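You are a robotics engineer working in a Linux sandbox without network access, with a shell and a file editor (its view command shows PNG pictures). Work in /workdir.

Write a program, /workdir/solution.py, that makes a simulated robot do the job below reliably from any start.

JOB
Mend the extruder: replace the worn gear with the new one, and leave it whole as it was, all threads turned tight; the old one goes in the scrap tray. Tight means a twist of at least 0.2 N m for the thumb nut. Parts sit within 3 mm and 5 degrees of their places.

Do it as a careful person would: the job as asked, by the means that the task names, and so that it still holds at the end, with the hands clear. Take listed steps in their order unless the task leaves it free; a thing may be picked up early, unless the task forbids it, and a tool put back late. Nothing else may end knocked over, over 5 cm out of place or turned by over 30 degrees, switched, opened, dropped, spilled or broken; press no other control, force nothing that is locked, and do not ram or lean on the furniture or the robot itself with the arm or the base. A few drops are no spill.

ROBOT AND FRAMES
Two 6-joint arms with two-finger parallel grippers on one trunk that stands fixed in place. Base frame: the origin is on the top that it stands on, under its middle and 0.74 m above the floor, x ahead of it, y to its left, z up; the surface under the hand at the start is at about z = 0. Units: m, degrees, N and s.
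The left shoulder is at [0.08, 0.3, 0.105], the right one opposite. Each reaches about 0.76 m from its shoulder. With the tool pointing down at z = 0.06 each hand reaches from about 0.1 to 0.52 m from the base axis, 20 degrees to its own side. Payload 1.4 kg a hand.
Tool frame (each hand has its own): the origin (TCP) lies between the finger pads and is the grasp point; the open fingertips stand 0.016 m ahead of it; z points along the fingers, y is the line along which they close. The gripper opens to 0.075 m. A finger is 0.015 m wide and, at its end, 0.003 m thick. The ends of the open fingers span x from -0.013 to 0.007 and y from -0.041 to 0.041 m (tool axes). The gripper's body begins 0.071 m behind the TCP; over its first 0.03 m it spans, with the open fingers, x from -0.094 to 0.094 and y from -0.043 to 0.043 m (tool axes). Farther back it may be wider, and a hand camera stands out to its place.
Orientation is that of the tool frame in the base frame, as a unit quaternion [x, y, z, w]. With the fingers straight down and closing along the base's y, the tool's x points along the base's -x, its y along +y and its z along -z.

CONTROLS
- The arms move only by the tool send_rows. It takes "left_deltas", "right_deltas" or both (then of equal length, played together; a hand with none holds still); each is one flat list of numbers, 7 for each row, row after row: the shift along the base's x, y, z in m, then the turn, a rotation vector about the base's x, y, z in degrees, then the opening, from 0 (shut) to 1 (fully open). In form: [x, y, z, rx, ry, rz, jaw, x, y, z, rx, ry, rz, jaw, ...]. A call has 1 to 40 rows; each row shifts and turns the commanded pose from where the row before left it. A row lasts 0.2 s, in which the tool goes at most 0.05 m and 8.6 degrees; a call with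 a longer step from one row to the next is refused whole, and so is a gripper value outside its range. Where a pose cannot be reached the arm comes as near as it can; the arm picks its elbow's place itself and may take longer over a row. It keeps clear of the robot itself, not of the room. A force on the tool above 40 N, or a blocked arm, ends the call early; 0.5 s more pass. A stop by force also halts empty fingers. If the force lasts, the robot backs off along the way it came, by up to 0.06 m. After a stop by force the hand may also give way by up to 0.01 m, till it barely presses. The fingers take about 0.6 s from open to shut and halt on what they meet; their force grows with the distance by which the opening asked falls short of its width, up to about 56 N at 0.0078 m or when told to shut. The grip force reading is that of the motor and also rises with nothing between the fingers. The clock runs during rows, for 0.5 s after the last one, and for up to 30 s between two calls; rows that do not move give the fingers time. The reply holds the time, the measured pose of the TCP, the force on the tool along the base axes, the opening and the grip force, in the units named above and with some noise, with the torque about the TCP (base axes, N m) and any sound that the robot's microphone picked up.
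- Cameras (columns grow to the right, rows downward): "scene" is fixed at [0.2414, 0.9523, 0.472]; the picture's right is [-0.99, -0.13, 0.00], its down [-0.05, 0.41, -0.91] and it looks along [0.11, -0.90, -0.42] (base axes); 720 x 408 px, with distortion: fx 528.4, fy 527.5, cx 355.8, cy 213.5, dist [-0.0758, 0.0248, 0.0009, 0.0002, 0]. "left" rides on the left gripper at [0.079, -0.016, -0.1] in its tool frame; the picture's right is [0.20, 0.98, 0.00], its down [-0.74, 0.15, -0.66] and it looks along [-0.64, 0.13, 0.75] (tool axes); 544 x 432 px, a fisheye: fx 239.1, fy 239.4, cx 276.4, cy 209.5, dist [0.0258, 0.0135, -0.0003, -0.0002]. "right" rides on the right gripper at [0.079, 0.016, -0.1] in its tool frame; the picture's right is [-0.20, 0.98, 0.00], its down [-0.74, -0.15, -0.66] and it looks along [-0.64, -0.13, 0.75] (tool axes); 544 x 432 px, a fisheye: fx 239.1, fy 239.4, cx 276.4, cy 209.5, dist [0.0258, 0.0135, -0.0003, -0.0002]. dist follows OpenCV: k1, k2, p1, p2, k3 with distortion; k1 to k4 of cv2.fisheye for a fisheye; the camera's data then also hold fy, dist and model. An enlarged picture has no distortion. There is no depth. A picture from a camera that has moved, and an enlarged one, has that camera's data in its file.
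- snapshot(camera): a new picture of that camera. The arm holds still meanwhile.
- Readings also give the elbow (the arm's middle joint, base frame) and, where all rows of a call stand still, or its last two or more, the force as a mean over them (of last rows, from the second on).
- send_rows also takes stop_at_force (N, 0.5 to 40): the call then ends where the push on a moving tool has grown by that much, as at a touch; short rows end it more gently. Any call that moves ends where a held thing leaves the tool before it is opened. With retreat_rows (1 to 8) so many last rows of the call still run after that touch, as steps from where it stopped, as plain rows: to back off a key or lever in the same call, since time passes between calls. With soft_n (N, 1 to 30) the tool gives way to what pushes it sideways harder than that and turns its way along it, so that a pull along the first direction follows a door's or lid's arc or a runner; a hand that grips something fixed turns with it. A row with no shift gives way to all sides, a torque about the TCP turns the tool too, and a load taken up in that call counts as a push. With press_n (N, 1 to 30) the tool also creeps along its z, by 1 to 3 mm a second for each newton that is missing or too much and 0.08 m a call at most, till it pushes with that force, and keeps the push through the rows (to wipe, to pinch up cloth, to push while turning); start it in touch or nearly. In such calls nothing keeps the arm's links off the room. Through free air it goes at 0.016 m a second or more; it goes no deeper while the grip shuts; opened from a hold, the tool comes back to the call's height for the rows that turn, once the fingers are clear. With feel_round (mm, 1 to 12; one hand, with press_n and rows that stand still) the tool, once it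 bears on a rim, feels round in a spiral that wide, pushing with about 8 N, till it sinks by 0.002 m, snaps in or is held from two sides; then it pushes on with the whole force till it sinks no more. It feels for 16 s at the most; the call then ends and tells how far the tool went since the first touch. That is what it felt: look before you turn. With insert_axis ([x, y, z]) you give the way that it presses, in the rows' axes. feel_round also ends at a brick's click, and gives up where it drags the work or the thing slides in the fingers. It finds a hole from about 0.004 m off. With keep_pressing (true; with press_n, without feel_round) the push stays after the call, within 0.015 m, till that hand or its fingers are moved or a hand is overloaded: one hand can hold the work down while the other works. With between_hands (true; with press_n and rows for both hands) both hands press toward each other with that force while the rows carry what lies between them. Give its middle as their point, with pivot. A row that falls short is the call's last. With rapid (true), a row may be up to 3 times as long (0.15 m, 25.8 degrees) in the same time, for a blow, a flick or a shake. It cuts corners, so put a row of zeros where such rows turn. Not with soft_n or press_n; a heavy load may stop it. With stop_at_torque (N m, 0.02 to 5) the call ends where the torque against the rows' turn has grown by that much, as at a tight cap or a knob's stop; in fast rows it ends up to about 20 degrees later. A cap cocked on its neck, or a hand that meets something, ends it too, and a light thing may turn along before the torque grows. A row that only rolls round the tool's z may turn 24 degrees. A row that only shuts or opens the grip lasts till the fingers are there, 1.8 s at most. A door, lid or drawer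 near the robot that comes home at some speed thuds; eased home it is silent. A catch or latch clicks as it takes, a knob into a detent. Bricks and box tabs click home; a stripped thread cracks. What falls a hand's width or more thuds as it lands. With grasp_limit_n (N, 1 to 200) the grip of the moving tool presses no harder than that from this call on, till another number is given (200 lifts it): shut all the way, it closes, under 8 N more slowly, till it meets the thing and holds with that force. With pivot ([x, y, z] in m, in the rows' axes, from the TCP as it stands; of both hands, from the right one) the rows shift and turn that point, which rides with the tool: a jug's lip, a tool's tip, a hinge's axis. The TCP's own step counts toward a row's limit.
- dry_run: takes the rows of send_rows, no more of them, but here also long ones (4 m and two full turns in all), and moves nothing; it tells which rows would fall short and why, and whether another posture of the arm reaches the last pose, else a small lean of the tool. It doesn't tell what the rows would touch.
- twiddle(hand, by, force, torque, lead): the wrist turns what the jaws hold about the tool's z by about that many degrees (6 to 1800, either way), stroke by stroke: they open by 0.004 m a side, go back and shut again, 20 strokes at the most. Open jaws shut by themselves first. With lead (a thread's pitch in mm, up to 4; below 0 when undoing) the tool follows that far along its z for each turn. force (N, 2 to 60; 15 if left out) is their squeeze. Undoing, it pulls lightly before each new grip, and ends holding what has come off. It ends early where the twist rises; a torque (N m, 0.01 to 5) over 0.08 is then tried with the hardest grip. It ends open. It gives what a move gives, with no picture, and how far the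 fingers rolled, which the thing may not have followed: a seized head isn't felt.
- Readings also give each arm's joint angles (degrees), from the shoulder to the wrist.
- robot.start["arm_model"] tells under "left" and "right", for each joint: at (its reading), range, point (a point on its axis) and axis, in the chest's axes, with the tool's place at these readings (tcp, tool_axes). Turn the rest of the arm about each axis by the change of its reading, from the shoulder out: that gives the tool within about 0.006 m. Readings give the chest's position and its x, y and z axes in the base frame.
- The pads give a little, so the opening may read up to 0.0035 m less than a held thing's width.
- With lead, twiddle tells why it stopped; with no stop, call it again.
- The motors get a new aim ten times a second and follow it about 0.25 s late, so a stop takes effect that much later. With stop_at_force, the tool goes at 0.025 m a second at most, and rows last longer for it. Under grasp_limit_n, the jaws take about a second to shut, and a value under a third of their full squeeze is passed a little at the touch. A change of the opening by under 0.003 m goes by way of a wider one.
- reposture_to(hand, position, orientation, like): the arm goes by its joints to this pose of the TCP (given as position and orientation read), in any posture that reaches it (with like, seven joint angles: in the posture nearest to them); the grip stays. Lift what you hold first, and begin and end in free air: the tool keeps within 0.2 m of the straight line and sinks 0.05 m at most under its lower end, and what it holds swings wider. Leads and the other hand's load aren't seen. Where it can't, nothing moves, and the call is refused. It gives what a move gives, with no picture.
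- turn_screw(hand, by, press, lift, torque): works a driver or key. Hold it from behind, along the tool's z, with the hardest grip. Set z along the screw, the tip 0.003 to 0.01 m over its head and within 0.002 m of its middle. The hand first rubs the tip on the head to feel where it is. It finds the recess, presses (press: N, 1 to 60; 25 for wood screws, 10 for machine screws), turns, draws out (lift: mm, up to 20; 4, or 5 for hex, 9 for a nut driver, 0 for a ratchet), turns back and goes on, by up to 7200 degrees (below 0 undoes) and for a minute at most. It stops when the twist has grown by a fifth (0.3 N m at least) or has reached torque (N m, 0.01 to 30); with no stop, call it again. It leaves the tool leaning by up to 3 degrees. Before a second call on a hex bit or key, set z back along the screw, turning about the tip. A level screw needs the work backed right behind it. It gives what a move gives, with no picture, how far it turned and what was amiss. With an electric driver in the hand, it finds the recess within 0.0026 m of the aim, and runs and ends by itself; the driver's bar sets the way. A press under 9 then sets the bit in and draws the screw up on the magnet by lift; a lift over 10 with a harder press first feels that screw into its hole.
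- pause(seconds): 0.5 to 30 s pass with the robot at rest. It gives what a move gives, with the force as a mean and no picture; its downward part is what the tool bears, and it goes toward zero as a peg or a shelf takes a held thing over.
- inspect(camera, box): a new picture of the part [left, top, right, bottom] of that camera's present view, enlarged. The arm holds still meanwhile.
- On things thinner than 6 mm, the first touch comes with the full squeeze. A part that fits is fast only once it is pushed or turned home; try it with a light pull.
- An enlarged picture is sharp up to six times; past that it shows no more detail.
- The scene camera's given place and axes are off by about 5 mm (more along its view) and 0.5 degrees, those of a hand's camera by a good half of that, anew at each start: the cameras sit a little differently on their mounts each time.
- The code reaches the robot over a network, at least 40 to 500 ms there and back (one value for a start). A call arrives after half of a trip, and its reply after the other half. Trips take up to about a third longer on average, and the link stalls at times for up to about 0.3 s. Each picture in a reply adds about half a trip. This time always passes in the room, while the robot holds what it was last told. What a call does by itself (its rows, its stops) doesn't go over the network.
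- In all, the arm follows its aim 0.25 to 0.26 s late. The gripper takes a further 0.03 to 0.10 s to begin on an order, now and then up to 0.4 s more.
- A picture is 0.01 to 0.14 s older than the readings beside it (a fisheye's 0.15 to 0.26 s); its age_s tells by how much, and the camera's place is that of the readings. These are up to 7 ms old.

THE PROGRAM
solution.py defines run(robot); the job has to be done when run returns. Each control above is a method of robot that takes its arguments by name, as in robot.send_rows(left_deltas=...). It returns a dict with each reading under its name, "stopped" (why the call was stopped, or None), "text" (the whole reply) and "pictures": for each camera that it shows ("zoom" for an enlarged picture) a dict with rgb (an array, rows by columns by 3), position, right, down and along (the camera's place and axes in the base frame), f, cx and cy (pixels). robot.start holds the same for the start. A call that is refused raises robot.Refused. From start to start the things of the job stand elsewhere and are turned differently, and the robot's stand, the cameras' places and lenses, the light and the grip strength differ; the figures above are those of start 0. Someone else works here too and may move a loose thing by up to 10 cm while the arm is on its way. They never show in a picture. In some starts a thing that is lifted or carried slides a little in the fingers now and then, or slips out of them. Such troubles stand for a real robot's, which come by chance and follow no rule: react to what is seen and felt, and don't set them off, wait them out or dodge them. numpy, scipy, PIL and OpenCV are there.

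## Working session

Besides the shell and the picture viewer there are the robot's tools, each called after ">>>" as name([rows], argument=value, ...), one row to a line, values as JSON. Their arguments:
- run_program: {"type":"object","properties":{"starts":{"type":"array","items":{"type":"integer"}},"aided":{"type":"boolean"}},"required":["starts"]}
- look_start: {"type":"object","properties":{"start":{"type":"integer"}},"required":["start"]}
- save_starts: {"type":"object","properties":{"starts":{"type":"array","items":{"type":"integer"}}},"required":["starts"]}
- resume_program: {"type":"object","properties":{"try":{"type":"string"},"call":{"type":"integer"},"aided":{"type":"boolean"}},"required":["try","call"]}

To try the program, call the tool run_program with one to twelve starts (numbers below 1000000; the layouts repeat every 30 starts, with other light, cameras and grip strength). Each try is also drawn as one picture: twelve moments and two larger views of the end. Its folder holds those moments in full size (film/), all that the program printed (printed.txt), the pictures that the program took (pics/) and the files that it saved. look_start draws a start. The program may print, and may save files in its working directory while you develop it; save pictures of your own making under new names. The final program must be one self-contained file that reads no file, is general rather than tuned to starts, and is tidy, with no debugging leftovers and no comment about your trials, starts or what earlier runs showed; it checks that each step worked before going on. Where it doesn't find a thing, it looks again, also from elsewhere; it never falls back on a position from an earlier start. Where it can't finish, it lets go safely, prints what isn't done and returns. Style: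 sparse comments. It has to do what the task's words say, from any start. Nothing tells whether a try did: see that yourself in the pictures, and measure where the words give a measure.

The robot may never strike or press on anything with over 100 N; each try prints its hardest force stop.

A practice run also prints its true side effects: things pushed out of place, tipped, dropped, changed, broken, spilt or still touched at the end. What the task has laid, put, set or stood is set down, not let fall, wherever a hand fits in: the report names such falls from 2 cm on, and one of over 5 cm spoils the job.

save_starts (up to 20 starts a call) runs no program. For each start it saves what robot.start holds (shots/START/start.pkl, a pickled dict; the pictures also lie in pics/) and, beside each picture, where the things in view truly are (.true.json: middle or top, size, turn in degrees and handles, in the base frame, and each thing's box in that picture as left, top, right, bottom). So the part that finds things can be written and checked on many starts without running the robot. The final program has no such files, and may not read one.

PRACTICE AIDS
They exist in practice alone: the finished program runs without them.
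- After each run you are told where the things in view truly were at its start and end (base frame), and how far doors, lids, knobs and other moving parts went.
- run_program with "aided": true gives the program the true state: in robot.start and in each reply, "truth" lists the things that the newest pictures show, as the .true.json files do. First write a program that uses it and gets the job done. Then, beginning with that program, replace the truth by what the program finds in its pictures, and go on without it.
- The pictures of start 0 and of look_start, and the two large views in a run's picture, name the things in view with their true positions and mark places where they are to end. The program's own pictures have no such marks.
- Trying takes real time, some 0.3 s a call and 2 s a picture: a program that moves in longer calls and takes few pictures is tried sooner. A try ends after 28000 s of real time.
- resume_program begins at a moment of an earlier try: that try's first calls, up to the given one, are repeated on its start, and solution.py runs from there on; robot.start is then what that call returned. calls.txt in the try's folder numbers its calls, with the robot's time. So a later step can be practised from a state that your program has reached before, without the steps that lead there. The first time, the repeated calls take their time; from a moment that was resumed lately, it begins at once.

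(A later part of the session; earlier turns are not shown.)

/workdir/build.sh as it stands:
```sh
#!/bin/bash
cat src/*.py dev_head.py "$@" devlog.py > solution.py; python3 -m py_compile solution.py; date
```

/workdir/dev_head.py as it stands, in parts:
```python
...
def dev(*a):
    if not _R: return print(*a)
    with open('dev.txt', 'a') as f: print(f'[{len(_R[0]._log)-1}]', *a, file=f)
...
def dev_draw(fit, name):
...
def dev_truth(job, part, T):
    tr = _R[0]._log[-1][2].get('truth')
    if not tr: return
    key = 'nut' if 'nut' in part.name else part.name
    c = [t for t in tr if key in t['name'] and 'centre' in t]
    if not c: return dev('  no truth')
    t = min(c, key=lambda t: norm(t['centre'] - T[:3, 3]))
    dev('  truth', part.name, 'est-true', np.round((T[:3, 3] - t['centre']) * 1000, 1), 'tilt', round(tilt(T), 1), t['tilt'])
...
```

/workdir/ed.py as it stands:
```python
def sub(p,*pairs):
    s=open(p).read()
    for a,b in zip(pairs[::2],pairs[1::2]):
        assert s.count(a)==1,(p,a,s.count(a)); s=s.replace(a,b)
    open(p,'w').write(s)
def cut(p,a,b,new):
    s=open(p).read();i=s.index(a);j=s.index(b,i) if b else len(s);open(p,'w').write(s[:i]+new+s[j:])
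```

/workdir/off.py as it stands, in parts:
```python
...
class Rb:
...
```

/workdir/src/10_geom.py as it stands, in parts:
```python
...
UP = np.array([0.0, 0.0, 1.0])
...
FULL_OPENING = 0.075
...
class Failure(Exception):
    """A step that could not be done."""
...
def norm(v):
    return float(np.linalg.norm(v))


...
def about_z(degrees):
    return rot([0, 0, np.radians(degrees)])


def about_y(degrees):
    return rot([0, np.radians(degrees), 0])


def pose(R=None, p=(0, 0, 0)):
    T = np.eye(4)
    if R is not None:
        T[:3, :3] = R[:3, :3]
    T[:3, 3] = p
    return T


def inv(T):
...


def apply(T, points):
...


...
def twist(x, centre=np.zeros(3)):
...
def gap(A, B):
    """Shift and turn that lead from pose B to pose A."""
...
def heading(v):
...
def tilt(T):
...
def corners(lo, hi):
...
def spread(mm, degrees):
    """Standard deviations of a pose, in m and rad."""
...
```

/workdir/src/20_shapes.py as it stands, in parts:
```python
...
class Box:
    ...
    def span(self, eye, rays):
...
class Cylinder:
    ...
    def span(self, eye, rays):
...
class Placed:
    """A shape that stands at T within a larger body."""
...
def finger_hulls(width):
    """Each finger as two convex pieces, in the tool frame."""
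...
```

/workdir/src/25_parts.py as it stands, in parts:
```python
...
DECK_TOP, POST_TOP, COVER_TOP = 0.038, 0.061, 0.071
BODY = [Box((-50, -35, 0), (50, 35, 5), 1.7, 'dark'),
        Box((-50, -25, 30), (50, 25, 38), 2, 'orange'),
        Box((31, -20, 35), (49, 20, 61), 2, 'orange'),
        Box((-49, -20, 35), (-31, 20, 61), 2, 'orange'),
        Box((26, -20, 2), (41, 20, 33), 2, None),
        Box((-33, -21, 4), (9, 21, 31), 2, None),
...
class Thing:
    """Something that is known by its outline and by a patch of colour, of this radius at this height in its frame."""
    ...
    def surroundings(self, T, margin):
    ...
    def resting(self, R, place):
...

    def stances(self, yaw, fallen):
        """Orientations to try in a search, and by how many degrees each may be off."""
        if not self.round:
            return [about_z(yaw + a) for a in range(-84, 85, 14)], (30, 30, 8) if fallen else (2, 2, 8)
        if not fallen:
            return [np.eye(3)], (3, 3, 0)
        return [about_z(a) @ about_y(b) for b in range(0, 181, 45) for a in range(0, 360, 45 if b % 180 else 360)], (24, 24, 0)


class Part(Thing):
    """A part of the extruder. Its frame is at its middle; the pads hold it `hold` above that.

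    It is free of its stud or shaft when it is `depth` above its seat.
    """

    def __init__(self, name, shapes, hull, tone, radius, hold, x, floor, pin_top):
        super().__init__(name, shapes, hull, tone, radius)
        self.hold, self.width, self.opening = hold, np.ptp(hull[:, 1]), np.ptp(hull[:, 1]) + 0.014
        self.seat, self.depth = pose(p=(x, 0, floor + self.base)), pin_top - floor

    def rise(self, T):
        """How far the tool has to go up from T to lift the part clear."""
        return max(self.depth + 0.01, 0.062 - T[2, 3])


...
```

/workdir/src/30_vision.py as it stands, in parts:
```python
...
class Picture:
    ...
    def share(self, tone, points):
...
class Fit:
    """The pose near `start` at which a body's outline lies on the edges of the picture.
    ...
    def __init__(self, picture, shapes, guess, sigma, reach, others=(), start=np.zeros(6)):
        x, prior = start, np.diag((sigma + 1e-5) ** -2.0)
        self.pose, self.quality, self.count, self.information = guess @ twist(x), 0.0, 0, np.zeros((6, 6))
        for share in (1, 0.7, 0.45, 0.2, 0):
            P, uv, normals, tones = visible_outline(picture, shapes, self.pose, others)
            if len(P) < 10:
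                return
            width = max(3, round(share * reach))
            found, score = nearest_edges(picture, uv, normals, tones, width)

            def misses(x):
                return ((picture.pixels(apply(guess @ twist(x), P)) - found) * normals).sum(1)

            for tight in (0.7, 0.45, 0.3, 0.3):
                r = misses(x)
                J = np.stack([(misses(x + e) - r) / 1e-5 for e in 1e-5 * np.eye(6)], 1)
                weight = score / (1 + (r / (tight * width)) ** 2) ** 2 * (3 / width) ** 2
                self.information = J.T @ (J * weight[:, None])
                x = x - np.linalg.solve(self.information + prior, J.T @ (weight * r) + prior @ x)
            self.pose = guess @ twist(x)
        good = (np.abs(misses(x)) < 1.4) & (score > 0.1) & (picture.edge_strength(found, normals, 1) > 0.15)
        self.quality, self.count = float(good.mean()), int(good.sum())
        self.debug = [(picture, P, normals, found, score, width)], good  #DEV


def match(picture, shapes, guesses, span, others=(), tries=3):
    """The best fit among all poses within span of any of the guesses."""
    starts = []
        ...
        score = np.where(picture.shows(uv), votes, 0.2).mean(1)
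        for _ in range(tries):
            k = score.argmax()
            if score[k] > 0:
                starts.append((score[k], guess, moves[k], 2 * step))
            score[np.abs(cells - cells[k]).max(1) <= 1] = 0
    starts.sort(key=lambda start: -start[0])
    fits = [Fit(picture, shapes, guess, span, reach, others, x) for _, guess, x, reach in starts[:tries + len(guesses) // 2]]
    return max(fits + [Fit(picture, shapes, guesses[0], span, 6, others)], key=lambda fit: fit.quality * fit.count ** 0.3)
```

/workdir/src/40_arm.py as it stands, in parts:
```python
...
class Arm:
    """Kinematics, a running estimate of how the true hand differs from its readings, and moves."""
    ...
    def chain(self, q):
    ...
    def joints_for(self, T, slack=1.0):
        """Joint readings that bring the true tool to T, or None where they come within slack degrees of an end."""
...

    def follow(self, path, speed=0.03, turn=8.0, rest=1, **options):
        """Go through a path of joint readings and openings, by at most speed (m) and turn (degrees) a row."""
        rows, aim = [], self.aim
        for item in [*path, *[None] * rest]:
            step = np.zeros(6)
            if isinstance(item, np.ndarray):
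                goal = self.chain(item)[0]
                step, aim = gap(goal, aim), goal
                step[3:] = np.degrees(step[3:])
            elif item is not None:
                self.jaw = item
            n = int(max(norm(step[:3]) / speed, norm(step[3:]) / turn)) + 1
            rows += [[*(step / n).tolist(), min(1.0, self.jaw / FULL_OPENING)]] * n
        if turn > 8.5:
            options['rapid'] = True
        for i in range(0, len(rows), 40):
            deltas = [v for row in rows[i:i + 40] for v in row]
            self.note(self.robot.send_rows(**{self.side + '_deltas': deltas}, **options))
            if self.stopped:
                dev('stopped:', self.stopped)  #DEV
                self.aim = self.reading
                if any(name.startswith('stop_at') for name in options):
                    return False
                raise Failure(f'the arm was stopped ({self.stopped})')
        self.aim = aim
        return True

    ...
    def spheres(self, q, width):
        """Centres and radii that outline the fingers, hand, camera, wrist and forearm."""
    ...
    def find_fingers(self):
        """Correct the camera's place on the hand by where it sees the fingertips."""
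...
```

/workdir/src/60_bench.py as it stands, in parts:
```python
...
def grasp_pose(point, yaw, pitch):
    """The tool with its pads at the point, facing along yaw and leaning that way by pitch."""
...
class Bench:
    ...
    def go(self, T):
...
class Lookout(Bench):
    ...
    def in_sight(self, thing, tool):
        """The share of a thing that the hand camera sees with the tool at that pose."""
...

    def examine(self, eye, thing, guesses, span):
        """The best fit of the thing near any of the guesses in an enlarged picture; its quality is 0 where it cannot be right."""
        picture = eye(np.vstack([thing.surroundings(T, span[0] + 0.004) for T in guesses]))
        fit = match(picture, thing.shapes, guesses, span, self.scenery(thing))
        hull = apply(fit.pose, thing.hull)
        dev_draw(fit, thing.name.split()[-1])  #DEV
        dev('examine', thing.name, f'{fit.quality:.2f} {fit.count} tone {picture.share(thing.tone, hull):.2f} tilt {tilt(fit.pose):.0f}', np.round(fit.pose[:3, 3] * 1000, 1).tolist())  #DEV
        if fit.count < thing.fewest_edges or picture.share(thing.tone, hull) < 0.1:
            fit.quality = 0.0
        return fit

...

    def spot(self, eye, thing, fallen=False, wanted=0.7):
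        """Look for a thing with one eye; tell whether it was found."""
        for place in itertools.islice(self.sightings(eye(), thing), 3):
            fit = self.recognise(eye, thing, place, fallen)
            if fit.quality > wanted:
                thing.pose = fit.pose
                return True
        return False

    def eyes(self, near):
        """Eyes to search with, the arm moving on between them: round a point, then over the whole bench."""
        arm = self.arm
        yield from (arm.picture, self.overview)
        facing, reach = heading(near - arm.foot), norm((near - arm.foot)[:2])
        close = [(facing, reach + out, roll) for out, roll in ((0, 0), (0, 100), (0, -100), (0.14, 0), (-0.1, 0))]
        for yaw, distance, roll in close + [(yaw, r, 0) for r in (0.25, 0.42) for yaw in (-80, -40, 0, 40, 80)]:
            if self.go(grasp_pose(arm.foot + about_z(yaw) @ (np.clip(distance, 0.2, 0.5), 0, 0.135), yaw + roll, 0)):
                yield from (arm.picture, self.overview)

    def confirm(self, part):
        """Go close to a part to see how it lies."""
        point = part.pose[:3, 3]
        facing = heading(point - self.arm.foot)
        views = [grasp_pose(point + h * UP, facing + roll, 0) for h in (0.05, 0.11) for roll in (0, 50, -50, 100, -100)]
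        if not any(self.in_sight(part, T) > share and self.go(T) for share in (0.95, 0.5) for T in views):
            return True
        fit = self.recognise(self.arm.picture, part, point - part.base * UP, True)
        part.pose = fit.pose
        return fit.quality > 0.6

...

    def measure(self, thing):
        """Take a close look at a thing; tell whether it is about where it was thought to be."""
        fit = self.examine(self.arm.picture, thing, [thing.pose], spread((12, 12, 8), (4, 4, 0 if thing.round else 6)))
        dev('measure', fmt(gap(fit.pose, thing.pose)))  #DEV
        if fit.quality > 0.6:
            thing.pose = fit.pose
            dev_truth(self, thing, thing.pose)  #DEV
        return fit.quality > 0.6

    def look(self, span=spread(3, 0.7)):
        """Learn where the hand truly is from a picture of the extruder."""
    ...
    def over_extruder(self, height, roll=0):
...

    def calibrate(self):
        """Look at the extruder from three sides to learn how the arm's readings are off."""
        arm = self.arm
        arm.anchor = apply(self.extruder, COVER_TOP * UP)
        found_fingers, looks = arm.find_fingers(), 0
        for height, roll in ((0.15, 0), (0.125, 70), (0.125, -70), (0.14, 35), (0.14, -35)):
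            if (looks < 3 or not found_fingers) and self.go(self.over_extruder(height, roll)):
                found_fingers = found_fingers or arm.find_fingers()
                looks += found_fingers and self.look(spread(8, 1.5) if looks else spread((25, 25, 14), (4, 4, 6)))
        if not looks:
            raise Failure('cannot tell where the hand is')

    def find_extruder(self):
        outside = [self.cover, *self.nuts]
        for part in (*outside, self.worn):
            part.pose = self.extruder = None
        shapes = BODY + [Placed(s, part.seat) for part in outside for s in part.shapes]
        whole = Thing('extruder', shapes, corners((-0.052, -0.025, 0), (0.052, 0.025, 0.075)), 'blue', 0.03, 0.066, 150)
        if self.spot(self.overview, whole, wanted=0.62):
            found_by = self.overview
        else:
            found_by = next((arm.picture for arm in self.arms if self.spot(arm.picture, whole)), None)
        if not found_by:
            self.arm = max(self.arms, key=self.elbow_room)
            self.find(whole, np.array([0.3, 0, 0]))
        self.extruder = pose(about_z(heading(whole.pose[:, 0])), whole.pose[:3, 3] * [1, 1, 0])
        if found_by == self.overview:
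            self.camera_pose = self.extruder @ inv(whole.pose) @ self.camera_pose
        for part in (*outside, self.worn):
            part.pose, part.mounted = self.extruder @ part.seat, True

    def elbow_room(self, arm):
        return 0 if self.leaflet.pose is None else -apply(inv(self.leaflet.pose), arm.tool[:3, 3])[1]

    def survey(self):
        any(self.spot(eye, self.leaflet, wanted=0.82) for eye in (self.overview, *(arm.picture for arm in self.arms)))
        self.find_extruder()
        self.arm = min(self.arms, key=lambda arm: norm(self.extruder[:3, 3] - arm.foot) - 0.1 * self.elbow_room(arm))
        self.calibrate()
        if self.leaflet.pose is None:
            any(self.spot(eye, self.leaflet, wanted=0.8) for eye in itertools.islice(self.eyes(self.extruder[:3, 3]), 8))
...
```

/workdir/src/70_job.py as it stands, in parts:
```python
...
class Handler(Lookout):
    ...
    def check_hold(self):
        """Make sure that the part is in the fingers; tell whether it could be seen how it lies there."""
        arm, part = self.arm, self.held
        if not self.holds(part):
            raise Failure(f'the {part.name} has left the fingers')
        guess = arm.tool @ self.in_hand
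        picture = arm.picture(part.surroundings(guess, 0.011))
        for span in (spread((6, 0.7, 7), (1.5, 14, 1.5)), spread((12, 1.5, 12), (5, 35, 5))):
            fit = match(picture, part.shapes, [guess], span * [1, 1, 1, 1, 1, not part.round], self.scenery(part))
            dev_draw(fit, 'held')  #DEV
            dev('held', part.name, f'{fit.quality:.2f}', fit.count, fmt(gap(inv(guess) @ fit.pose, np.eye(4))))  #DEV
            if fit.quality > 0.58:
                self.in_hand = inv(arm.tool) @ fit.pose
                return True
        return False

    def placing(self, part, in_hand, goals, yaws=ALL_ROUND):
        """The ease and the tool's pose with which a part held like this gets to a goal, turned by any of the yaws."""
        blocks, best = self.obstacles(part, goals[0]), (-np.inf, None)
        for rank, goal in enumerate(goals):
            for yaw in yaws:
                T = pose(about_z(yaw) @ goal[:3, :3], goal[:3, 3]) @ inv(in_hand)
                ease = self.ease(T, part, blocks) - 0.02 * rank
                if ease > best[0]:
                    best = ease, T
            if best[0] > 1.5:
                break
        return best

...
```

View /workdir/v/a.jpg

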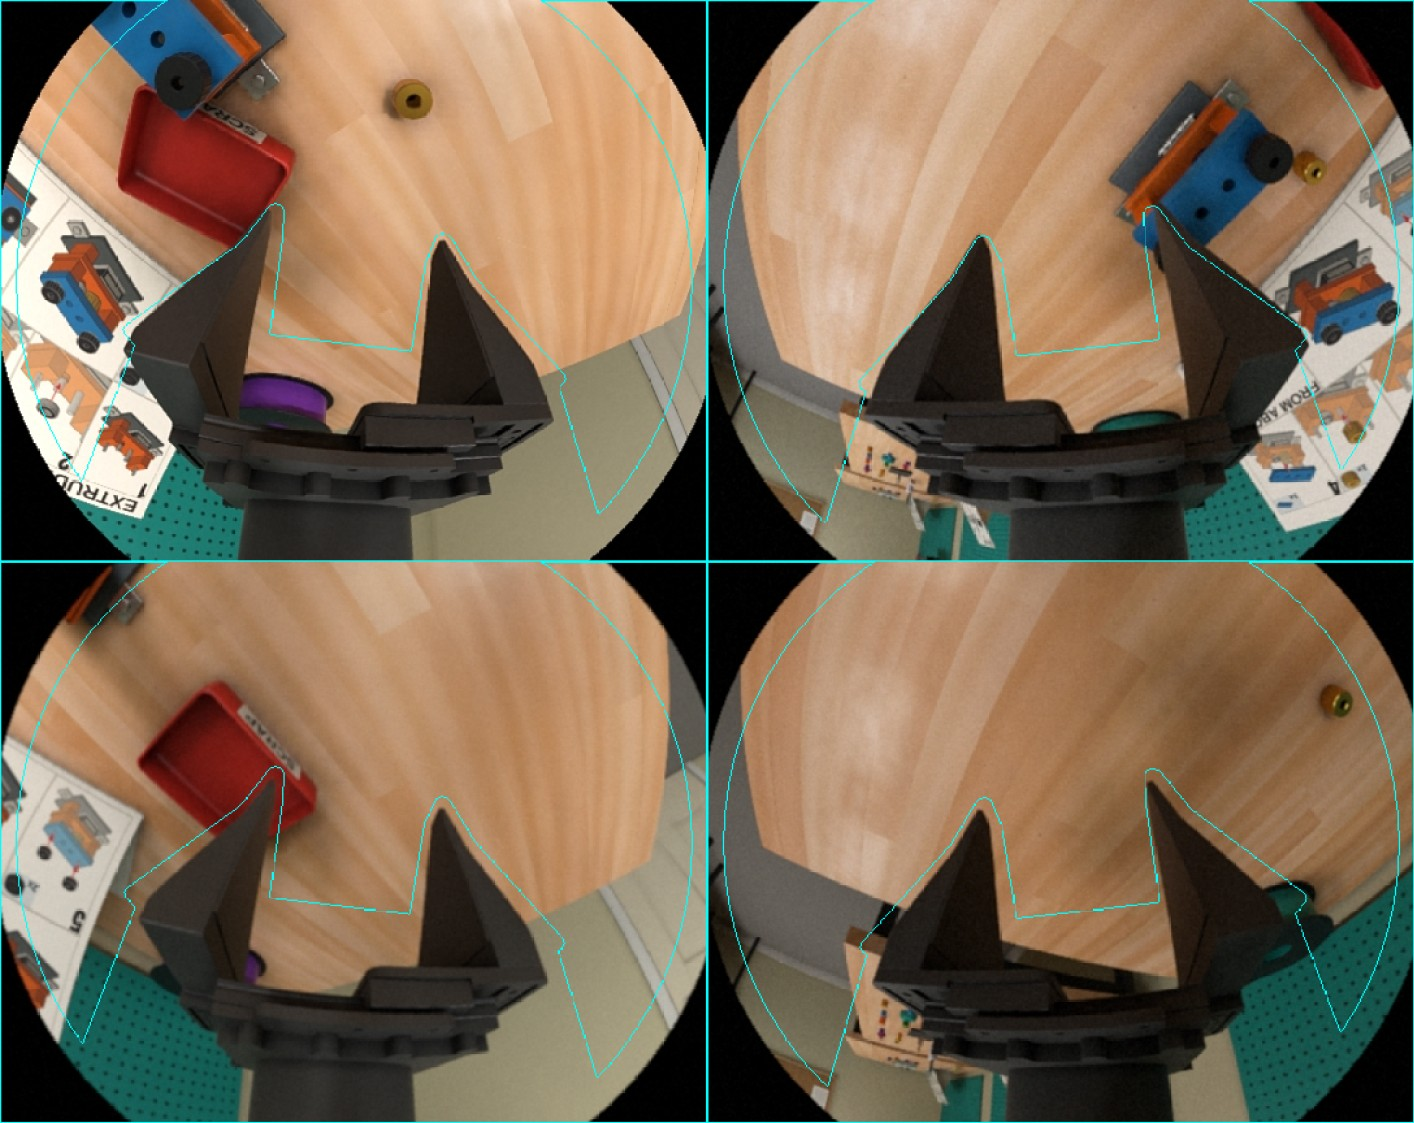

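```bash
cd /workdir && cp -r src src_014 && cat > e.py <<'E'
exec(open('ed.py').read())
cut('src/40_arm.py','    def follow(self','        if turn > 8.5:','''    def follow(self, path, speed=0.03, turn=8.0, rest=1, **options):
        """Go through a path of joint readings and openings, by at most speed (m) and turn (degrees) a row."""
        rows, aim = [], self.aim
        for item in [*path, *[None] * rest]:
            goal = aim
            if isinstance(item, np.ndarray):
                goal = self.chain(item)[0]
            elif item is not None:
                self.jaw = item
            way = gap(goal, aim)
            for left in range(int(max(norm(way[:3]) / speed, np.degrees(norm(way[3:])) / turn)) + 1, 0, -1):
                # Rows are rounded here, so that no rounding adds up unseen.
                step = gap(goal, aim) / left
                shift, degrees = step[:3].round(4), np.degrees(step[3:]).round(1)
                aim = twist(np.r_[shift, np.radians(degrees)], aim[:3, 3]) @ aim
                rows.append([*shift.tolist(), *degrees.tolist(), min(1.0, self.jaw / FULL_OPENING)])
''')
cut('src/60_bench.py','    def examine(self','    def spot(self','''    def examine(self, eye, thing, *searches):
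        """The best fit of the thing in an enlarged picture; its quality is 0 where it cannot be right.

        Each search is a list of guesses and the span by which they may be off.
        """
        picture = eye(np.vstack([thing.surroundings(T, span[0] + 0.004) for guesses, span in searches for T in guesses]))
        scenery = self.scenery(thing)
        fits = [match(picture, thing.shapes, *search, scenery) for search in searches]
        if len(searches) > 1:
            fits.append(match(picture, thing.shapes, [max(fits, key=Fit.merit).pose], thing.span(3, 10), scenery))
        fit = max(fits, key=Fit.merit)
        hull = apply(fit.pose, thing.hull)
        dev_draw(fit, thing.name.split()[-1])  #DEV
        dev('examine', thing.name, f'{fit.quality:.2f} {fit.count} tone {picture.share(thing.tone, hull):.2f} tilt {tilt(fit.pose):.0f}', np.round(fit.pose[:3, 3] * 1000, 1).tolist(), *[f'{f.quality:.2f}/{f.count}/{tilt(f.pose):.0f}' for f in fits[:-1]])  #DEV
        if fit.count < thing.fewest_edges or picture.share(thing.tone, hull) < 0.1:
            fit.quality = 0.0
        return fit

    def recognise(self, eye, thing, place, fallen, *hints):
        yaw = heading(place) - 90 if thing.pose is None else heading(thing.pose[:, 0])
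        doubt = spread(20, (4, 4, 0)) * (eye != self.overview and self.extruder is None)
        searches = [([thing.resting(R, place) for R in stances], span + doubt) for stances, span in thing.stances(yaw)]
        return self.examine(eye, thing, *searches[:1 + fallen], *hints)

''')
cut('src/60_bench.py','    def confirm(self','    def measure(self','''    def confirm(self, thing, fallen):
        """Go close to a thing to see how it lies; tell whether it is there."""
        place = thing.pose[:3, 3] * [1, 1, 0]
        facing, heights = heading(place - self.arm.foot), apply(thing.pose, thing.hull)[:, 2]
        views = [grasp_pose(place + (heights.max() + h) * UP, facing + roll, 0)
                 for h in (0.05, 0.1) for roll in (0, 50, -50, 100, -100)]
        if not any(self.in_sight(thing, T) > share and self.go(T) for share in (0.95, 0.5) for T in views):
            return True
        fit = self.recognise(self.arm.picture, thing, place + max(0, heights.min()) * UP, fallen, ([thing.pose], thing.span(8, 5)))
        thing.pose = fit.pose
        return fit.quality > 0.6

    def find(self, thing, near, fallen=False):
        last = thing.pose
        for k, eye in enumerate(self.eyes(near)):
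            if self.spot(eye, thing, fallen, 0.6 if fallen or k > 7 else 0.7):
                if self.extruder is None or self.confirm(thing, fallen):
                    dev_truth(self, thing, thing.pose)  #DEV
                    return
            thing.pose = last
        raise Failure(f'the {thing.name} is nowhere to be seen')

''')
sub('src/60_bench.py',"thing, [thing.pose], spread((12, 12, 8), (4, 4, 0 if thing.round else 6)))","thing, ([thing.pose], thing.span((12, 12, 8), (4, 4, 6))))")
cut('src/25_parts.py','    def stances(self','\n\nclass Part','''    def span(self, mm, degrees):
        return spread(mm, degrees) * [1, 1, 1, 1, 1, not self.round]

    def stances(self, yaw):
        """Orientations to try in a search and their span: for a thing that stands, then for one that has fallen."""
        mm = 1000 * self.radius
        if self.round:
            fallen = [about_z(a) @ about_y(b) for b in range(0, 181, 45) for a in range(0, 360, 45 if b % 180 else 360)]
            return ([np.eye(3)], self.span((mm, mm, 6), 3)), (fallen, self.span(mm, 24))
        level = [about_z(yaw + a) for a in range(-84, 85, 14)]
        return (level, self.span((mm, mm, 6), (2, 2, 8))), (level, self.span(mm, (30, 30, 8)))
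''')
sub('src/30_vision.py',"key=lambda fit: fit.quality * fit.count ** 0.3)","key=Fit.merit)",
"        self.debug = [(picture, P, normals, found, score, width)], good  #DEV\n","""        self.debug = [(picture, P, normals, found, score, width)], good  #DEV

    def merit(self):
        return self.quality * self.count ** 0.3
""")
sub('src/70_job.py',"""        for span in (spread((6, 0.7, 7), (1.5, 14, 1.5)), spread((12, 1.5, 12), (5, 35, 5))):
            fit = match(picture, part.shapes, [guess], span * [1, 1, 1, 1, 1, not part.round], self.scenery(part))""",
"""        for span in (part.span((6, 0.7, 7), (1.5, 14, 1.5)), part.span((12, 1.5, 12), (5, 35, 5))):
            fit = match(picture, part.shapes, [guess], span, self.scenery(part))""",
"""        for rank, goal in enumerate(goals):
            for yaw in yaws:
                T = pose(about_z(yaw) @ goal[:3, :3], goal[:3, 3]) @ inv(in_hand)
                ease = self.ease(T, part, blocks) - 0.02 * rank
""","""        for rank, goal in enumerate(goals):
            overhang = max(0, 0.0003 - apply(goal @ inv(in_hand), np.vstack(finger_hulls(part.opening)))[:, 2].min())
            for yaw in yaws if overhang < 0.012 else ():
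                T = pose(about_z(yaw) @ goal[:3, :3], goal[:3, 3] + overhang * UP) @ inv(in_hand)
                ease = self.ease(T, part, blocks) - 0.02 * rank - 100 * overhang
""")
E
python3 e.py && ./build.sh
cat > t17.py <<'E'
exec(open('off.py').read())
r=Rb(0);a=Arm(r,'left')
for pitch in (-50,-30,-10,0,10,30,45,52):
    T=grasp_pose(np.array([.35,.3,.02]),0,pitch);q=a.joints_for(T,-30)
    c,rad=a.spheres(q,.04)
    print(pitch,1000*((c[:,2]-rad).min()-apply(T,np.vstack(finger_hulls(.04)))[:,2].min()))
E
python3 t17.py
```

```text
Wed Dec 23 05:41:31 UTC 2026
-50 -1.78558122221803
-30 -0.49999144814306606
-10 -0.4989135300165377
0 -0.5003036259597881
10 -0.5000002340388061
30 -0.4999917690942726
45 -0.500000422028156
52 -6.487328833169587
```

```bash
cd /workdir && cat > e.py <<'E'
exec(open('ed.py').read())
cut('src/60_bench.py','    def calibrate(self',None,'''    def calibrate(self):
        """Look at the extruder from three sides to learn how the arm's readings are off; tell whether it showed."""
        arm = self.arm
        arm.anchor = apply(self.extruder, COVER_TOP * UP)
        found_fingers, looks = arm.find_fingers(), 0
        for height, roll in ((0.15, 0), (0.125, 70), (0.125, -70), (0.14, 35), (0.14, -35)):
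            if (looks < 3 or not found_fingers) and self.go(self.over_extruder(height if looks else 0.15, roll)):
                found_fingers = found_fingers or arm.find_fingers()
                looks += found_fingers and self.look(spread(8, 1.5) if looks else spread((25, 25, 14), (4, 4, 6)))
        return looks > 0

    def elbow_room(self, arm):
        return 0 if self.leaflet.pose is None else -apply(inv(self.leaflet.pose), arm.home[:3, 3])[1]

    def find_extruder(self):
        """Find the extruder, choose the arm that works on it and check with that arm's camera."""
        parts = [self.cover, *self.nuts, self.worn]
        shapes = BODY + [Placed(s, part.seat) for part in parts[:-1] for s in part.shapes]
        whole = Thing('extruder', shapes, corners((-0.052, -0.025, 0), (0.052, 0.025, 0.075)), 'blue', 0.03, 0.066, 150)
        self.arm, other = sorted(self.arms, key=self.elbow_room, reverse=True)
        for eye in itertools.chain([self.overview, other.picture], self.eyes(np.array([0.3, 0, 0]))):
            if not self.spot(eye, whole, wanted=0.62):
                continue
            self.extruder = pose(about_z(heading(whole.pose[:, 0])), whole.pose[:3, 3] * [1, 1, 0])
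            for part in parts:
                part.pose, part.mounted = self.extruder @ part.seat, True
            nearest = min(self.arms, key=lambda arm: norm(self.extruder[:3, 3] - arm.foot) - 0.1 * self.elbow_room(arm))
            if nearest is not self.arm:
                self.go(self.arm.home)
                self.arm = nearest
            if self.calibrate():
                if eye == self.overview:
                    self.camera_pose = self.extruder @ inv(whole.pose) @ self.camera_pose
                return
            for thing in (*parts, whole):
                thing.pose = self.extruder = None
        raise Failure('the extruder is nowhere to be seen')

    def survey(self):
        any(self.spot(eye, self.leaflet, wanted=0.82) for eye in (self.overview, *(arm.picture for arm in self.arms)))
        self.find_extruder()
        if self.leaflet.pose is None:
            any(self.spot(eye, self.leaflet, wanted=0.8) for eye in itertools.islice(self.eyes(self.extruder[:3, 3]), 8))
        for thing in (self.tray, self.new):
            self.find(thing, self.extruder[:3, 3])


''')
cut('src/60_bench.py','    def eyes(self','    def confirm(','''    def eyes(self, near):
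        """Eyes to search with, the arm moving on between them: round a point, then over the whole bench."""
        yield from (self.arm.picture, self.overview)
        facing, reach = heading(near - self.arm.foot), norm((near - self.arm.foot)[:2])
        close = [(facing, reach + out, roll) for out, roll in ((0, 0), (0, 100), (0, -100), (0.14, 0), (-0.1, 0))]
        for yaw, distance, roll in close + [(yaw, r, 0) for r in (0.25, 0.42) for yaw in (-80, -40, 0, 40, 80)]:
            point = self.arm.foot + about_z(yaw) @ (np.clip(distance, 0.2, 0.5), 0, 0.135)
            if self.go(grasp_pose(point, yaw + roll, 0)):
                yield from (self.arm.picture, self.overview)

''')
E
python3 e.py && ./build.sh
```

```text
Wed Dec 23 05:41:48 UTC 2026
```

>>> run_program(starts=[0,21,28,9,12,24,25,27,1,19,4,17], aided=true)

```text
start 0: the program ran to its end; ended at 859 s after 350 calls; force stops 0; side effects: none; picture: runs/015_start0/film.png
truly, at the start (base frame, m): idler bearing middle [0.308, 0.167, 0.049], turned -135.0 degrees; new gear middle [0.356, 0.325, 0.011], turned 90.0 degrees; extruder cover middle [0.318, 0.177, 0.066], turned -135.0 degrees; thumb nut middle [0.346, 0.205, 0.079], turned -135.0 degrees; thumb nut middle [0.29, 0.148, 0.079], turned -135.0 degrees; worn gear middle [0.327, 0.185, 0.049], turned -135.0 degrees; scrap tray top [0.431, 0.176, 0.004], turned -116.0 degrees; filament reel middle [0.255, -0.396, 0.033], turned -135.0 degrees; scrap tray middle [0.431, 0.176, 0.015], turned -116.0 degrees; leaflet middle [0.578, -0.023, 0.133], turned -135.0 degrees
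truly, at the end (base frame, m): idler bearing middle [0.308, 0.167, 0.049], turned -135.0 degrees; new gear middle [0.326, 0.185, 0.049], turned -46.0 degrees; extruder cover middle [0.318, 0.177, 0.066], turned -135.0 degrees; thumb nut middle [0.346, 0.205, 0.079], turned 46.0 degrees; thumb nut middle [0.29, 0.148, 0.079], turned 27.0 degrees; worn gear middle [0.427, 0.176, 0.015], turned -116.0 degrees; scrap tray top [0.431, 0.176, 0.004], turned -116.0 degrees; filament reel middle [0.255, -0.396, 0.033], turned -135.0 degrees; scrap tray middle [0.431, 0.176, 0.015], turned -116.0 degrees; leaflet middle [0.578, -0.023, 0.133], turned -135.0 degrees
The extruder is mended.

start 21: the program ran to its end; ended at 794 s after 359 calls; force stops 0; side effects: none; picture: runs/015_start21/film.png
truly, at the start (base frame, m): idler bearing middle [0.222, -0.01, 0.049], turned -45.0 degrees; new gear middle [0.421, -0.053, 0.011], turned 102.0 degrees; extruder cover middle [0.212, 0.0, 0.066], turned -45.0 degrees; thumb nut middle [0.184, 0.028, 0.079], turned -45.0 degrees; thumb nut middle [0.24, -0.028, 0.079], turned -45.0 degrees; worn gear middle [0.204, 0.008, 0.049], turned -45.0 degrees; scrap tray top [0.3, 0.071, 0.004], turned 63.0 degrees; leaflet middle [0.389, 0.323, 0.133], turned -52.0 degrees; scrap tray middle [0.3, 0.071, 0.015], turned 63.0 degrees; filament reel middle [0.148, 0.573, 0.033], turned -45.0 degrees
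truly, at the end (base frame, m): idler bearing middle [0.222, -0.01, 0.049], turned -45.0 degrees; new gear middle [0.203, 0.009, 0.049], turned 101.0 degrees; extruder cover middle [0.212, 0.0, 0.066], turned -45.0 degrees; thumb nut middle [0.184, 0.028, 0.079], turned 4.0 degrees; thumb nut middle [0.24, -0.028, 0.079], turned 126.0 degrees; worn gear middle [0.289, 0.076, 0.015], turned -43.0 degrees; scrap tray top [0.3, 0.071, 0.004], turned 63.0 degrees; leaflet middle [0.389, 0.323, 0.133], turned -52.0 degrees; scrap tray middle [0.3, 0.071, 0.015], turned 63.0 degrees; filament reel middle [0.148, 0.573, 0.033], turned -45.0 degrees
Trying again: the second thumb nut is not where it was.
The extruder is mended.

start 28: the program ran to its end; ended at 893 s after 352 calls; force stops 0; side effects: none; picture: runs/015_start28/film.png
truly, at the start (base frame, m): new gear middle [0.231, 0.043, 0.011], turned -167.0 degrees; extruder cover middle [0.354, 0.141, 0.066], turned -135.0 degrees; thumb nut middle [0.382, 0.17, 0.079], turned -135.0 degrees; thumb nut middle [0.325, 0.113, 0.079], turned -135.0 degrees; worn gear middle [0.362, 0.15, 0.049], turned -135.0 degrees; scrap tray top [0.53, 0.276, 0.004], turned -135.0 degrees; scrap tray middle [0.53, 0.276, 0.015], turned -135.0 degrees; filament reel middle [0.29, -0.431, 0.033], turned -135.0 degrees; leaflet middle [0.617, -0.027, 0.133], turned -140.0 degrees
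truly, at the end (base frame, m): idler bearing middle [0.344, 0.132, 0.049], turned -135.0 degrees; extruder cover middle [0.354, 0.141, 0.066], turned -135.0 degrees; thumb nut middle [0.382, 0.17, 0.079], turned 53.0 degrees; thumb nut middle [0.325, 0.113, 0.079], turned 43.0 degrees; worn gear middle [0.537, 0.263, 0.015], turned 105.0 degrees; scrap tray top [0.53, 0.276, 0.004], turned -135.0 degrees; scrap tray middle [0.53, 0.276, 0.015], turned -135.0 degrees; filament reel middle [0.29, -0.431, 0.033], turned -135.0 degrees; leaflet middle [0.617, -0.027, 0.133], turned -140.0 degrees
The extruder is mended.

start 9: the program ran to its end; ended at 964 s after 384 calls; force stops 0; side effects: none; picture: runs/015_start9/film.png
truly, at the start (base frame, m): new gear middle [0.443, -0.09, 0.011], turned 15.0 degrees; extruder cover middle [0.424, -0.212, 0.066], turned -45.0 degrees; thumb nut middle [0.396, -0.184, 0.079], turned -45.0 degrees; thumb nut middle [0.453, -0.24, 0.079], turned -45.0 degrees; worn gear middle [0.416, -0.204, 0.049], turned -45.0 degrees; scrap tray top [0.29, -0.035, 0.004], turned -45.0 degrees; filament reel middle [0.361, 0.361, 0.033], turned -45.0 degrees; scrap tray middle [0.29, -0.035, 0.015], turned -45.0 degrees; leaflet middle [0.619, -0.013, 0.133], turned -34.0 degrees
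truly, at the end (base frame, m): new gear middle [0.416, -0.204, 0.049], turned 29.0 degrees; extruder cover middle [0.424, -0.212, 0.066], turned -45.0 degrees; thumb nut middle [0.396, -0.184, 0.079], turned 135.0 degrees; thumb nut middle [0.453, -0.24, 0.079], turned 122.0 degrees; worn gear middle [0.289, -0.036, 0.015], turned 135.0 degrees; scrap tray top [0.29, -0.035, 0.004], turned -45.0 degrees; filament reel middle [0.361, 0.361, 0.033], turned -45.0 degrees; scrap tray middle [0.29, -0.035, 0.015], turned -45.0 degrees; leaflet middle [0.619, -0.013, 0.133], turned -34.0 degrees
Trying again: the arm was stopped (stopped in row 9 (right hand): the held thing left the tool; the commanded pose is now the measured one).
Trying again: the arm was stopped (stopped in row 10 (right hand): the held thing left the tool; the commanded pose is now the measured one).
The extruder is mended.

start 12: the program ran to its end; ended at 834 s after 350 calls; force stops 0; side effects: none; picture: runs/015_start12/film.png
truly, at the start (base frame, m): new gear middle [0.189, -0.19, 0.011], turned 77.0 degrees; extruder cover middle [0.283, 0.071, 0.066], turned -135.0 degrees; thumb nut middle [0.311, 0.099, 0.079], turned -135.0 degrees; thumb nut middle [0.255, 0.042, 0.079], turned -135.0 degrees; worn gear middle [0.291, 0.079, 0.049], turned -135.0 degrees; scrap tray top [0.46, 0.205, 0.004], turned -135.0 degrees; scrap tray middle [0.46, 0.205, 0.015], turned -135.0 degrees; filament reel middle [0.219, -0.502, 0.033], turned -135.0 degrees; leaflet middle [0.521, -0.129, 0.133], turned -116.0 degrees
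truly, at the end (base frame, m): extruder cover middle [0.283, 0.07, 0.066], turned -135.0 degrees; thumb nut middle [0.311, 0.099, 0.079], turned 47.0 degrees; thumb nut middle [0.255, 0.042, 0.079], turned 37.0 degrees; worn gear middle [0.461, 0.204, 0.015], turned 45.0 degrees; scrap tray top [0.46, 0.205, 0.004], turned -135.0 degrees; scrap tray middle [0.46, 0.205, 0.015], turned -135.0 degrees; filament reel middle [0.219, -0.502, 0.033], turned -135.0 degrees; leaflet middle [0.521, -0.129, 0.133], turned -116.0 degrees
The extruder is mended.

start 24: the program ran to its end; ended at 788 s after 349 calls; force stops 0; side effects: none; picture: runs/015_start24/film.png
truly, at the start (base frame, m): new gear middle [0.304, -0.168, 0.011], turned -130.0 degrees; extruder cover middle [0.424, -0.212, 0.066], turned -45.0 degrees; thumb nut middle [0.396, -0.184, 0.079], turned -45.0 degrees; thumb nut middle [0.453, -0.24, 0.079], turned -45.0 degrees; worn gear middle [0.416, -0.204, 0.049], turned -45.0 degrees; scrap tray top [0.29, -0.035, 0.004], turned -45.0 degrees; filament reel middle [0.361, 0.361, 0.033], turned -45.0 degrees; leaflet middle [0.624, -0.14, 0.133], turned -43.0 degrees; scrap tray middle [0.29, -0.035, 0.015], turned -45.0 degrees; small spool middle [0.481, 0.354, 0.527], turned -45.0 degrees; small spool middle [0.361, 0.474, 0.527], turned -45.0 degrees
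truly, at the end (base frame, m): new gear middle [0.416, -0.204, 0.049], turned 110.0 degrees; extruder cover middle [0.424, -0.213, 0.066], turned -45.0 degrees; thumb nut middle [0.396, -0.184, 0.079], turned 125.0 degrees; thumb nut middle [0.453, -0.24, 0.079], turned 132.0 degrees; worn gear middle [0.295, -0.029, 0.015], turned 45.0 degrees; scrap tray top [0.29, -0.035, 0.004], turned -45.0 degrees; filament reel middle [0.361, 0.361, 0.033], turned -45.0 degrees; leaflet middle [0.624, -0.14, 0.133], turned -43.0 degrees; scrap tray middle [0.29, -0.035, 0.015], turned -45.0 degrees; small spool middle [0.481, 0.354, 0.527], turned -45.0 degrees; small spool middle [0.361, 0.474, 0.527], turned -45.0 degrees
The extruder is mended.

start 25: the program ran to its end; ended at 1130 s after 435 calls; force stops 0; side effects: none; picture: runs/015_start25/film.png
truly, at the start (base frame, m): idler bearing middle [0.336, 0.05, 0.049], turned 180.0 degrees; new gear middle [0.41, 0.227, 0.011], turned 34.0 degrees; extruder cover middle [0.35, 0.05, 0.066], turned -180.0 degrees; thumb nut middle [0.39, 0.05, 0.079], turned -180.0 degrees; thumb nut middle [0.31, 0.05, 0.079], turned -180.0 degrees; worn gear middle [0.362, 0.05, 0.049], turned 180.0 degrees; scrap tray top [0.57, 0.02, 0.004], turned 180.0 degrees; leaflet middle [0.39, -0.17, 0.133], turned 179.0 degrees; scrap tray middle [0.57, 0.02, 0.015], turned 180.0 degrees; filament reel middle [0.8, -0.31, 0.033], turned 180.0 degrees
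truly, at the end (base frame, m): extruder cover middle [0.35, 0.05, 0.066], turned -180.0 degrees; thumb nut middle [0.39, 0.05, 0.079], turned -139.0 degrees; thumb nut middle [0.31, 0.05, 0.079], turned -6.0 degrees; worn gear middle [0.564, 0.008, 0.015], turned -177.0 degrees; scrap tray top [0.575, 0.017, 0.004], turned -180.0 degrees; leaflet middle [0.39, -0.17, 0.133], turned 179.0 degrees; scrap tray middle [0.575, 0.017, 0.015], turned -180.0 degrees; filament reel middle [0.8, -0.31, 0.033], turned 180.0 degrees
Trying again: the worn gear is not in the tray.
Trying again: the worn gear is not in the tray.
Trying again: there is no room to grasp the worn gear.
Trying again: there is no room to grasp the worn gear.
Trying again: there is no room to grasp the worn gear.
Trying again: there is no room to grasp the worn gear.
Trying again: the arm was stopped (stopped in row 10 (left hand): the held thing left the tool; the commanded pose is now the measured one).
Trying again: the arm was stopped (stopped in row 8 (left hand): the held thing left the tool; the commanded pose is now the measured one).
The extruder is mended.

start 27: the program ran to its end; ended at 877 s after 350 calls; force stops 0; side effects: none; picture: runs/015_start27/film.png
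truly, at the start (base frame, m): new gear middle [0.266, 0.237, 0.011], turned -71.0 degrees; extruder cover middle [0.424, 0.212, 0.066], turned -135.0 degrees; thumb nut middle [0.453, 0.24, 0.079], turned -135.0 degrees; thumb nut middle [0.396, 0.184, 0.079], turned -135.0 degrees; worn gear middle [0.433, 0.221, 0.049], turned -135.0 degrees; scrap tray top [0.601, 0.346, 0.004], turned -135.0 degrees; filament reel middle [0.361, -0.361, 0.033], turned -135.0 degrees; scrap tray middle [0.601, 0.346, 0.015], turned -135.0 degrees; leaflet middle [0.563, -0.008, 0.133], turned -128.0 degrees
truly, at the end (base frame, m): new gear middle [0.433, 0.221, 0.049], turned -179.0 degrees; extruder cover middle [0.424, 0.211, 0.066], turned -135.0 degrees; thumb nut middle [0.453, 0.24, 0.079], turned -99.0 degrees; thumb nut middle [0.396, 0.184, 0.079], turned 39.0 degrees; worn gear middle [0.607, 0.346, 0.015], turned 165.0 degrees; scrap tray top [0.602, 0.347, 0.004], turned -135.0 degrees; filament reel middle [0.361, -0.361, 0.033], turned -135.0 degrees; scrap tray middle [0.602, 0.347, 0.015], turned -135.0 degrees; leaflet middle [0.563, -0.008, 0.133], turned -128.0 degrees
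The extruder is mended.

start 1: the program ran to its end; ended at 883 s after 391 calls; force stops 0; side effects: none; picture: runs/015_start1/film.png
truly, at the start (base frame, m): new gear middle [0.285, 0.2, 0.011], turned -117.0 degrees; extruder cover middle [0.354, 0.141, 0.066], turned -135.0 degrees; thumb nut middle [0.382, 0.17, 0.079], turned -135.0 degrees; thumb nut middle [0.325, 0.113, 0.079], turned -135.0 degrees; worn gear middle [0.362, 0.15, 0.049], turned -135.0 degrees; scrap tray top [0.53, 0.276, 0.004], turned -135.0 degrees; scrap tray middle [0.53, 0.276, 0.015], turned -135.0 degrees; filament reel middle [0.29, -0.431, 0.033], turned -135.0 degrees; leaflet middle [0.585, 0.004, 0.133], turned -128.0 degrees
truly, at the end (base frame, m): extruder cover middle [0.353, 0.141, 0.066], turned -135.0 degrees; thumb nut middle [0.382, 0.17, 0.079], turned 53.0 degrees; thumb nut middle [0.325, 0.113, 0.079], turned 45.0 degrees; worn gear middle [0.532, 0.274, 0.015], turned 106.0 degrees; scrap tray top [0.53, 0.276, 0.004], turned -135.0 degrees; scrap tray middle [0.53, 0.276, 0.015], turned -135.0 degrees; filament reel middle [0.29, -0.431, 0.033], turned -135.0 degrees; leaflet middle [0.585, 0.004, 0.133], turned -128.0 degrees
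Trying again: a pose is out of reach.
The extruder is mended.

start 19: the program ran to its end; ended at 848 s after 354 calls; force stops 0; side effects: none; picture: runs/015_start19/film.png
truly, at the start (base frame, m): idler bearing middle [0.293, -0.081, 0.049], turned -45.0 degrees; new gear middle [0.172, -0.044, 0.011], turned -73.0 degrees; extruder cover middle [0.283, -0.071, 0.066], turned -45.0 degrees; thumb nut middle [0.255, -0.042, 0.079], turned -45.0 degrees; thumb nut middle [0.311, -0.099, 0.079], turned -45.0 degrees; worn gear middle [0.274, -0.062, 0.049], turned -45.0 degrees; scrap tray top [0.382, -0.016, 0.004], turned -78.0 degrees; filament reel middle [0.219, 0.502, 0.033], turned -45.0 degrees; scrap tray middle [0.382, -0.016, 0.015], turned -78.0 degrees; leaflet middle [0.535, 0.139, 0.133], turned -41.0 degrees; small spool middle [0.339, 0.495, 0.527], turned -45.0 degrees
truly, at the end (base frame, m): idler bearing middle [0.293, -0.081, 0.049], turned -45.0 degrees; new gear middle [0.274, -0.062, 0.049], turned 169.0 degrees; extruder cover middle [0.282, -0.071, 0.066], turned -45.0 degrees; thumb nut middle [0.255, -0.042, 0.079], turned 117.0 degrees; thumb nut middle [0.311, -0.099, 0.079], turned 128.0 degrees; worn gear middle [0.383, -0.013, 0.015], turned 103.0 degrees; scrap tray top [0.382, -0.016, 0.004], turned -78.0 degrees; filament reel middle [0.219, 0.502, 0.033], turned -45.0 degrees; scrap tray middle [0.382, -0.016, 0.015], turned -78.0 degrees; leaflet middle [0.535, 0.139, 0.133], turned -41.0 degrees; small spool middle [0.339, 0.495, 0.527], turned -45.0 degrees
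The extruder is mended.

start 4: the program ran to its end; ended at 45 s after 20 calls; force stops 2, the hardest at 40 N; side effects: none; picture: runs/015_start4/film.png
truly, at the start (base frame, m): new gear middle [0.322, 0.038, 0.011], turned -103.0 degrees; extruder cover middle [0.389, 0.177, 0.066], turned -135.0 degrees; thumb nut middle [0.417, 0.205, 0.079], turned -135.0 degrees; thumb nut middle [0.361, 0.148, 0.079], turned -135.0 degrees; worn gear middle [0.397, 0.185, 0.049], turned -135.0 degrees; scrap tray top [0.566, 0.311, 0.004], turned -135.0 degrees; filament reel middle [0.325, -0.396, 0.033], turned -135.0 degrees; scrap tray middle [0.566, 0.311, 0.015], turned -135.0 degrees; leaflet middle [0.533, -0.032, 0.133], turned -143.0 degrees
truly, at the end (base frame, m): new gear middle [0.322, 0.038, 0.011], turned -103.0 degrees; extruder cover middle [0.389, 0.177, 0.066], turned -135.0 degrees; thumb nut middle [0.417, 0.205, 0.079], turned -135.0 degrees; thumb nut middle [0.361, 0.148, 0.079], turned -135.0 degrees; scrap tray top [0.566, 0.311, 0.004], turned -135.0 degrees; scrap tray middle [0.566, 0.311, 0.015], turned -135.0 degrees; filament reel middle [0.325, -0.396, 0.033], turned -135.0 degrees; leaflet middle [0.533, -0.032, 0.133], turned -143.0 degrees; filament reel middle [0.962, 0.24, 0.033], turned -135.0 degrees
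Giving up: the arm was stopped (stopped in row 8 (left hand): the force on the tool passed its limit at 40 N (the readings are from after the stop); the commanded pose is now the measured one). Not done: take the first thumb nut off; take the second thumb nut off; take the cover off; put the worn gear in the scrap tray; fit the new gear; fit the cover; screw the first thumb nut on tight; screw the second thumb nut on tight.
The hand stays where it is: the arm was stopped (stopped in row 2 (left hand): the force on the tool passed its limit at 40 N (the readings are from after the stop); the commanded pose is now the measured one).

start 17: the program ran to its end; ended at 789 s after 352 calls; force stops 0; side effects: none; picture: runs/015_start17/film.png
truly, at the start (base frame, m): idler bearing middle [0.273, 0.061, 0.049], turned -135.0 degrees; new gear middle [0.161, 0.077, 0.011], turned 6.0 degrees; extruder cover middle [0.283, 0.071, 0.066], turned -135.0 degrees; thumb nut middle [0.311, 0.099, 0.079], turned -135.0 degrees; thumb nut middle [0.255, 0.042, 0.079], turned -135.0 degrees; worn gear middle [0.291, 0.079, 0.049], turned -135.0 degrees; scrap tray top [0.46, 0.205, 0.004], turned -135.0 degrees; scrap tray middle [0.46, 0.205, 0.015], turned -135.0 degrees; filament reel middle [0.219, -0.502, 0.033], turned -135.0 degrees; leaflet middle [0.559, -0.062, 0.133], turned -125.0 degrees
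truly, at the end (base frame, m): idler bearing middle [0.273, 0.061, 0.049], turned -135.0 degrees; new gear middle [0.291, 0.079, 0.049], turned -55.0 degrees; extruder cover middle [0.283, 0.07, 0.066], turned -135.0 degrees; thumb nut middle [0.311, 0.099, 0.079], turned 25.0 degrees; thumb nut middle [0.255, 0.042, 0.079], turned 46.0 degrees; worn gear middle [0.461, 0.205, 0.015], turned 45.0 degrees; scrap tray top [0.46, 0.205, 0.004], turned -135.0 degrees; scrap tray middle [0.46, 0.205, 0.015], turned -135.0 degrees; filament reel middle [0.219, -0.502, 0.033], turned -135.0 degrees; leaflet middle [0.559, -0.062, 0.133], turned -125.0 degrees
The extruder is mended.
```

```bash
cd /workdir && cat runs/015_start4/dev.txt | cut -c1-220; cat runs/015_start4/calls.txt | cut -c1-150
```

```text
[1] sighting leaflet [0.507, -0.107, 0.0] 0.34
[2] examine leaflet 0.99 819 tone 0.62 tilt 1 [538.2, -35.1, 7.4]
[3] sighting extruder [0.4, 0.18, 0.0] 0.51
[4] examine extruder 0.89 620 tone 0.37 tilt 0 [394.6, 171.4, 6.6]
[5] way 2 12 0.030 of 0.020
[7] look 0.84 526
[7] learn [-4.16 7.21 1.94 3.97 3.76 -1.98] -> [-0.04 0.01 0.00 0.01 0.04 0.01] sd [0.34 0.20 0.36 0.18 0.26 0.18]
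[7] way 0 10 0.033 of 0.020
[9] look 0.88 554
[9] learn [-0.11 0.59 0.85 0.10 0.10 0.13] -> [0.01 0.00 0.05 -0.00 0.01 0.04] sd [0.17 0.16 0.22 0.14 0.14 0.13]
[9] way 0 19 0.029 of 0.020
[11] look 0.85 520
[11] learn [1.54 3.83 0.84 0.57 -0.00 -0.29] -> [0.18 0.10 -0.10 0.06 -0.12 -0.20] sd [0.23 0.16 0.26 0.15 0.19 0.15]
[12] sighting scrap tray [0.56, 0.28, 0.0] 0.47
[13] examine scrap tray 0.93 132 tone 0.94 tilt 1 [578.1, 305.6, -5.0]
[13] way 2 26 0.027 of 0.020
[15] examine scrap tray 0.95 103 tone 0.99 tilt 0 [593.0, 307.4, -6.4] 0.95/103/0 1.00/80/2
[15]   truth scrap tray est-true [ 27.   -3.6 -21.4] tilt 0.4 0
[17] sighting new gear [0.328, 0.032, 0.0] 0.73
[18] examine new gear 0.91 153 tone 0.92 tilt 0 [328.0, 32.6, 8.4]
[18] way 2 26 0.032 of 0.020
[19] stopped: stopped in row 8 (left hand): the force on the tool passed its limit at 40 N (the readings are from after the stop); the commanded pose is now the measured one
[20] stopped: stopped in row 2 (left hand): the force on the tool passed its limit at 40 N (the readings are from after the stop); the commanded pose is now the measured one
1 0.7 s snapshot
2 1.3 s inspect
3 3.4 s snapshot
4 3.9 s inspect
5 7.9 s inspect
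6 12.2 s send_rows
7 12.5 s inspect
8 18.4 s send_rows
9 18.7 s inspect
10 25.0 s send_rows
11 25.3 s inspect
12 27.1 s snapshot
13 27.5 s inspect
14 36.1 s send_rows
15 36.5 s snapshot
16 38.9 s snapshot
17 39.5 s snapshot
18 40.1 s inspect
19 43.9 s send_rows
20 45.0 s send_rows
```

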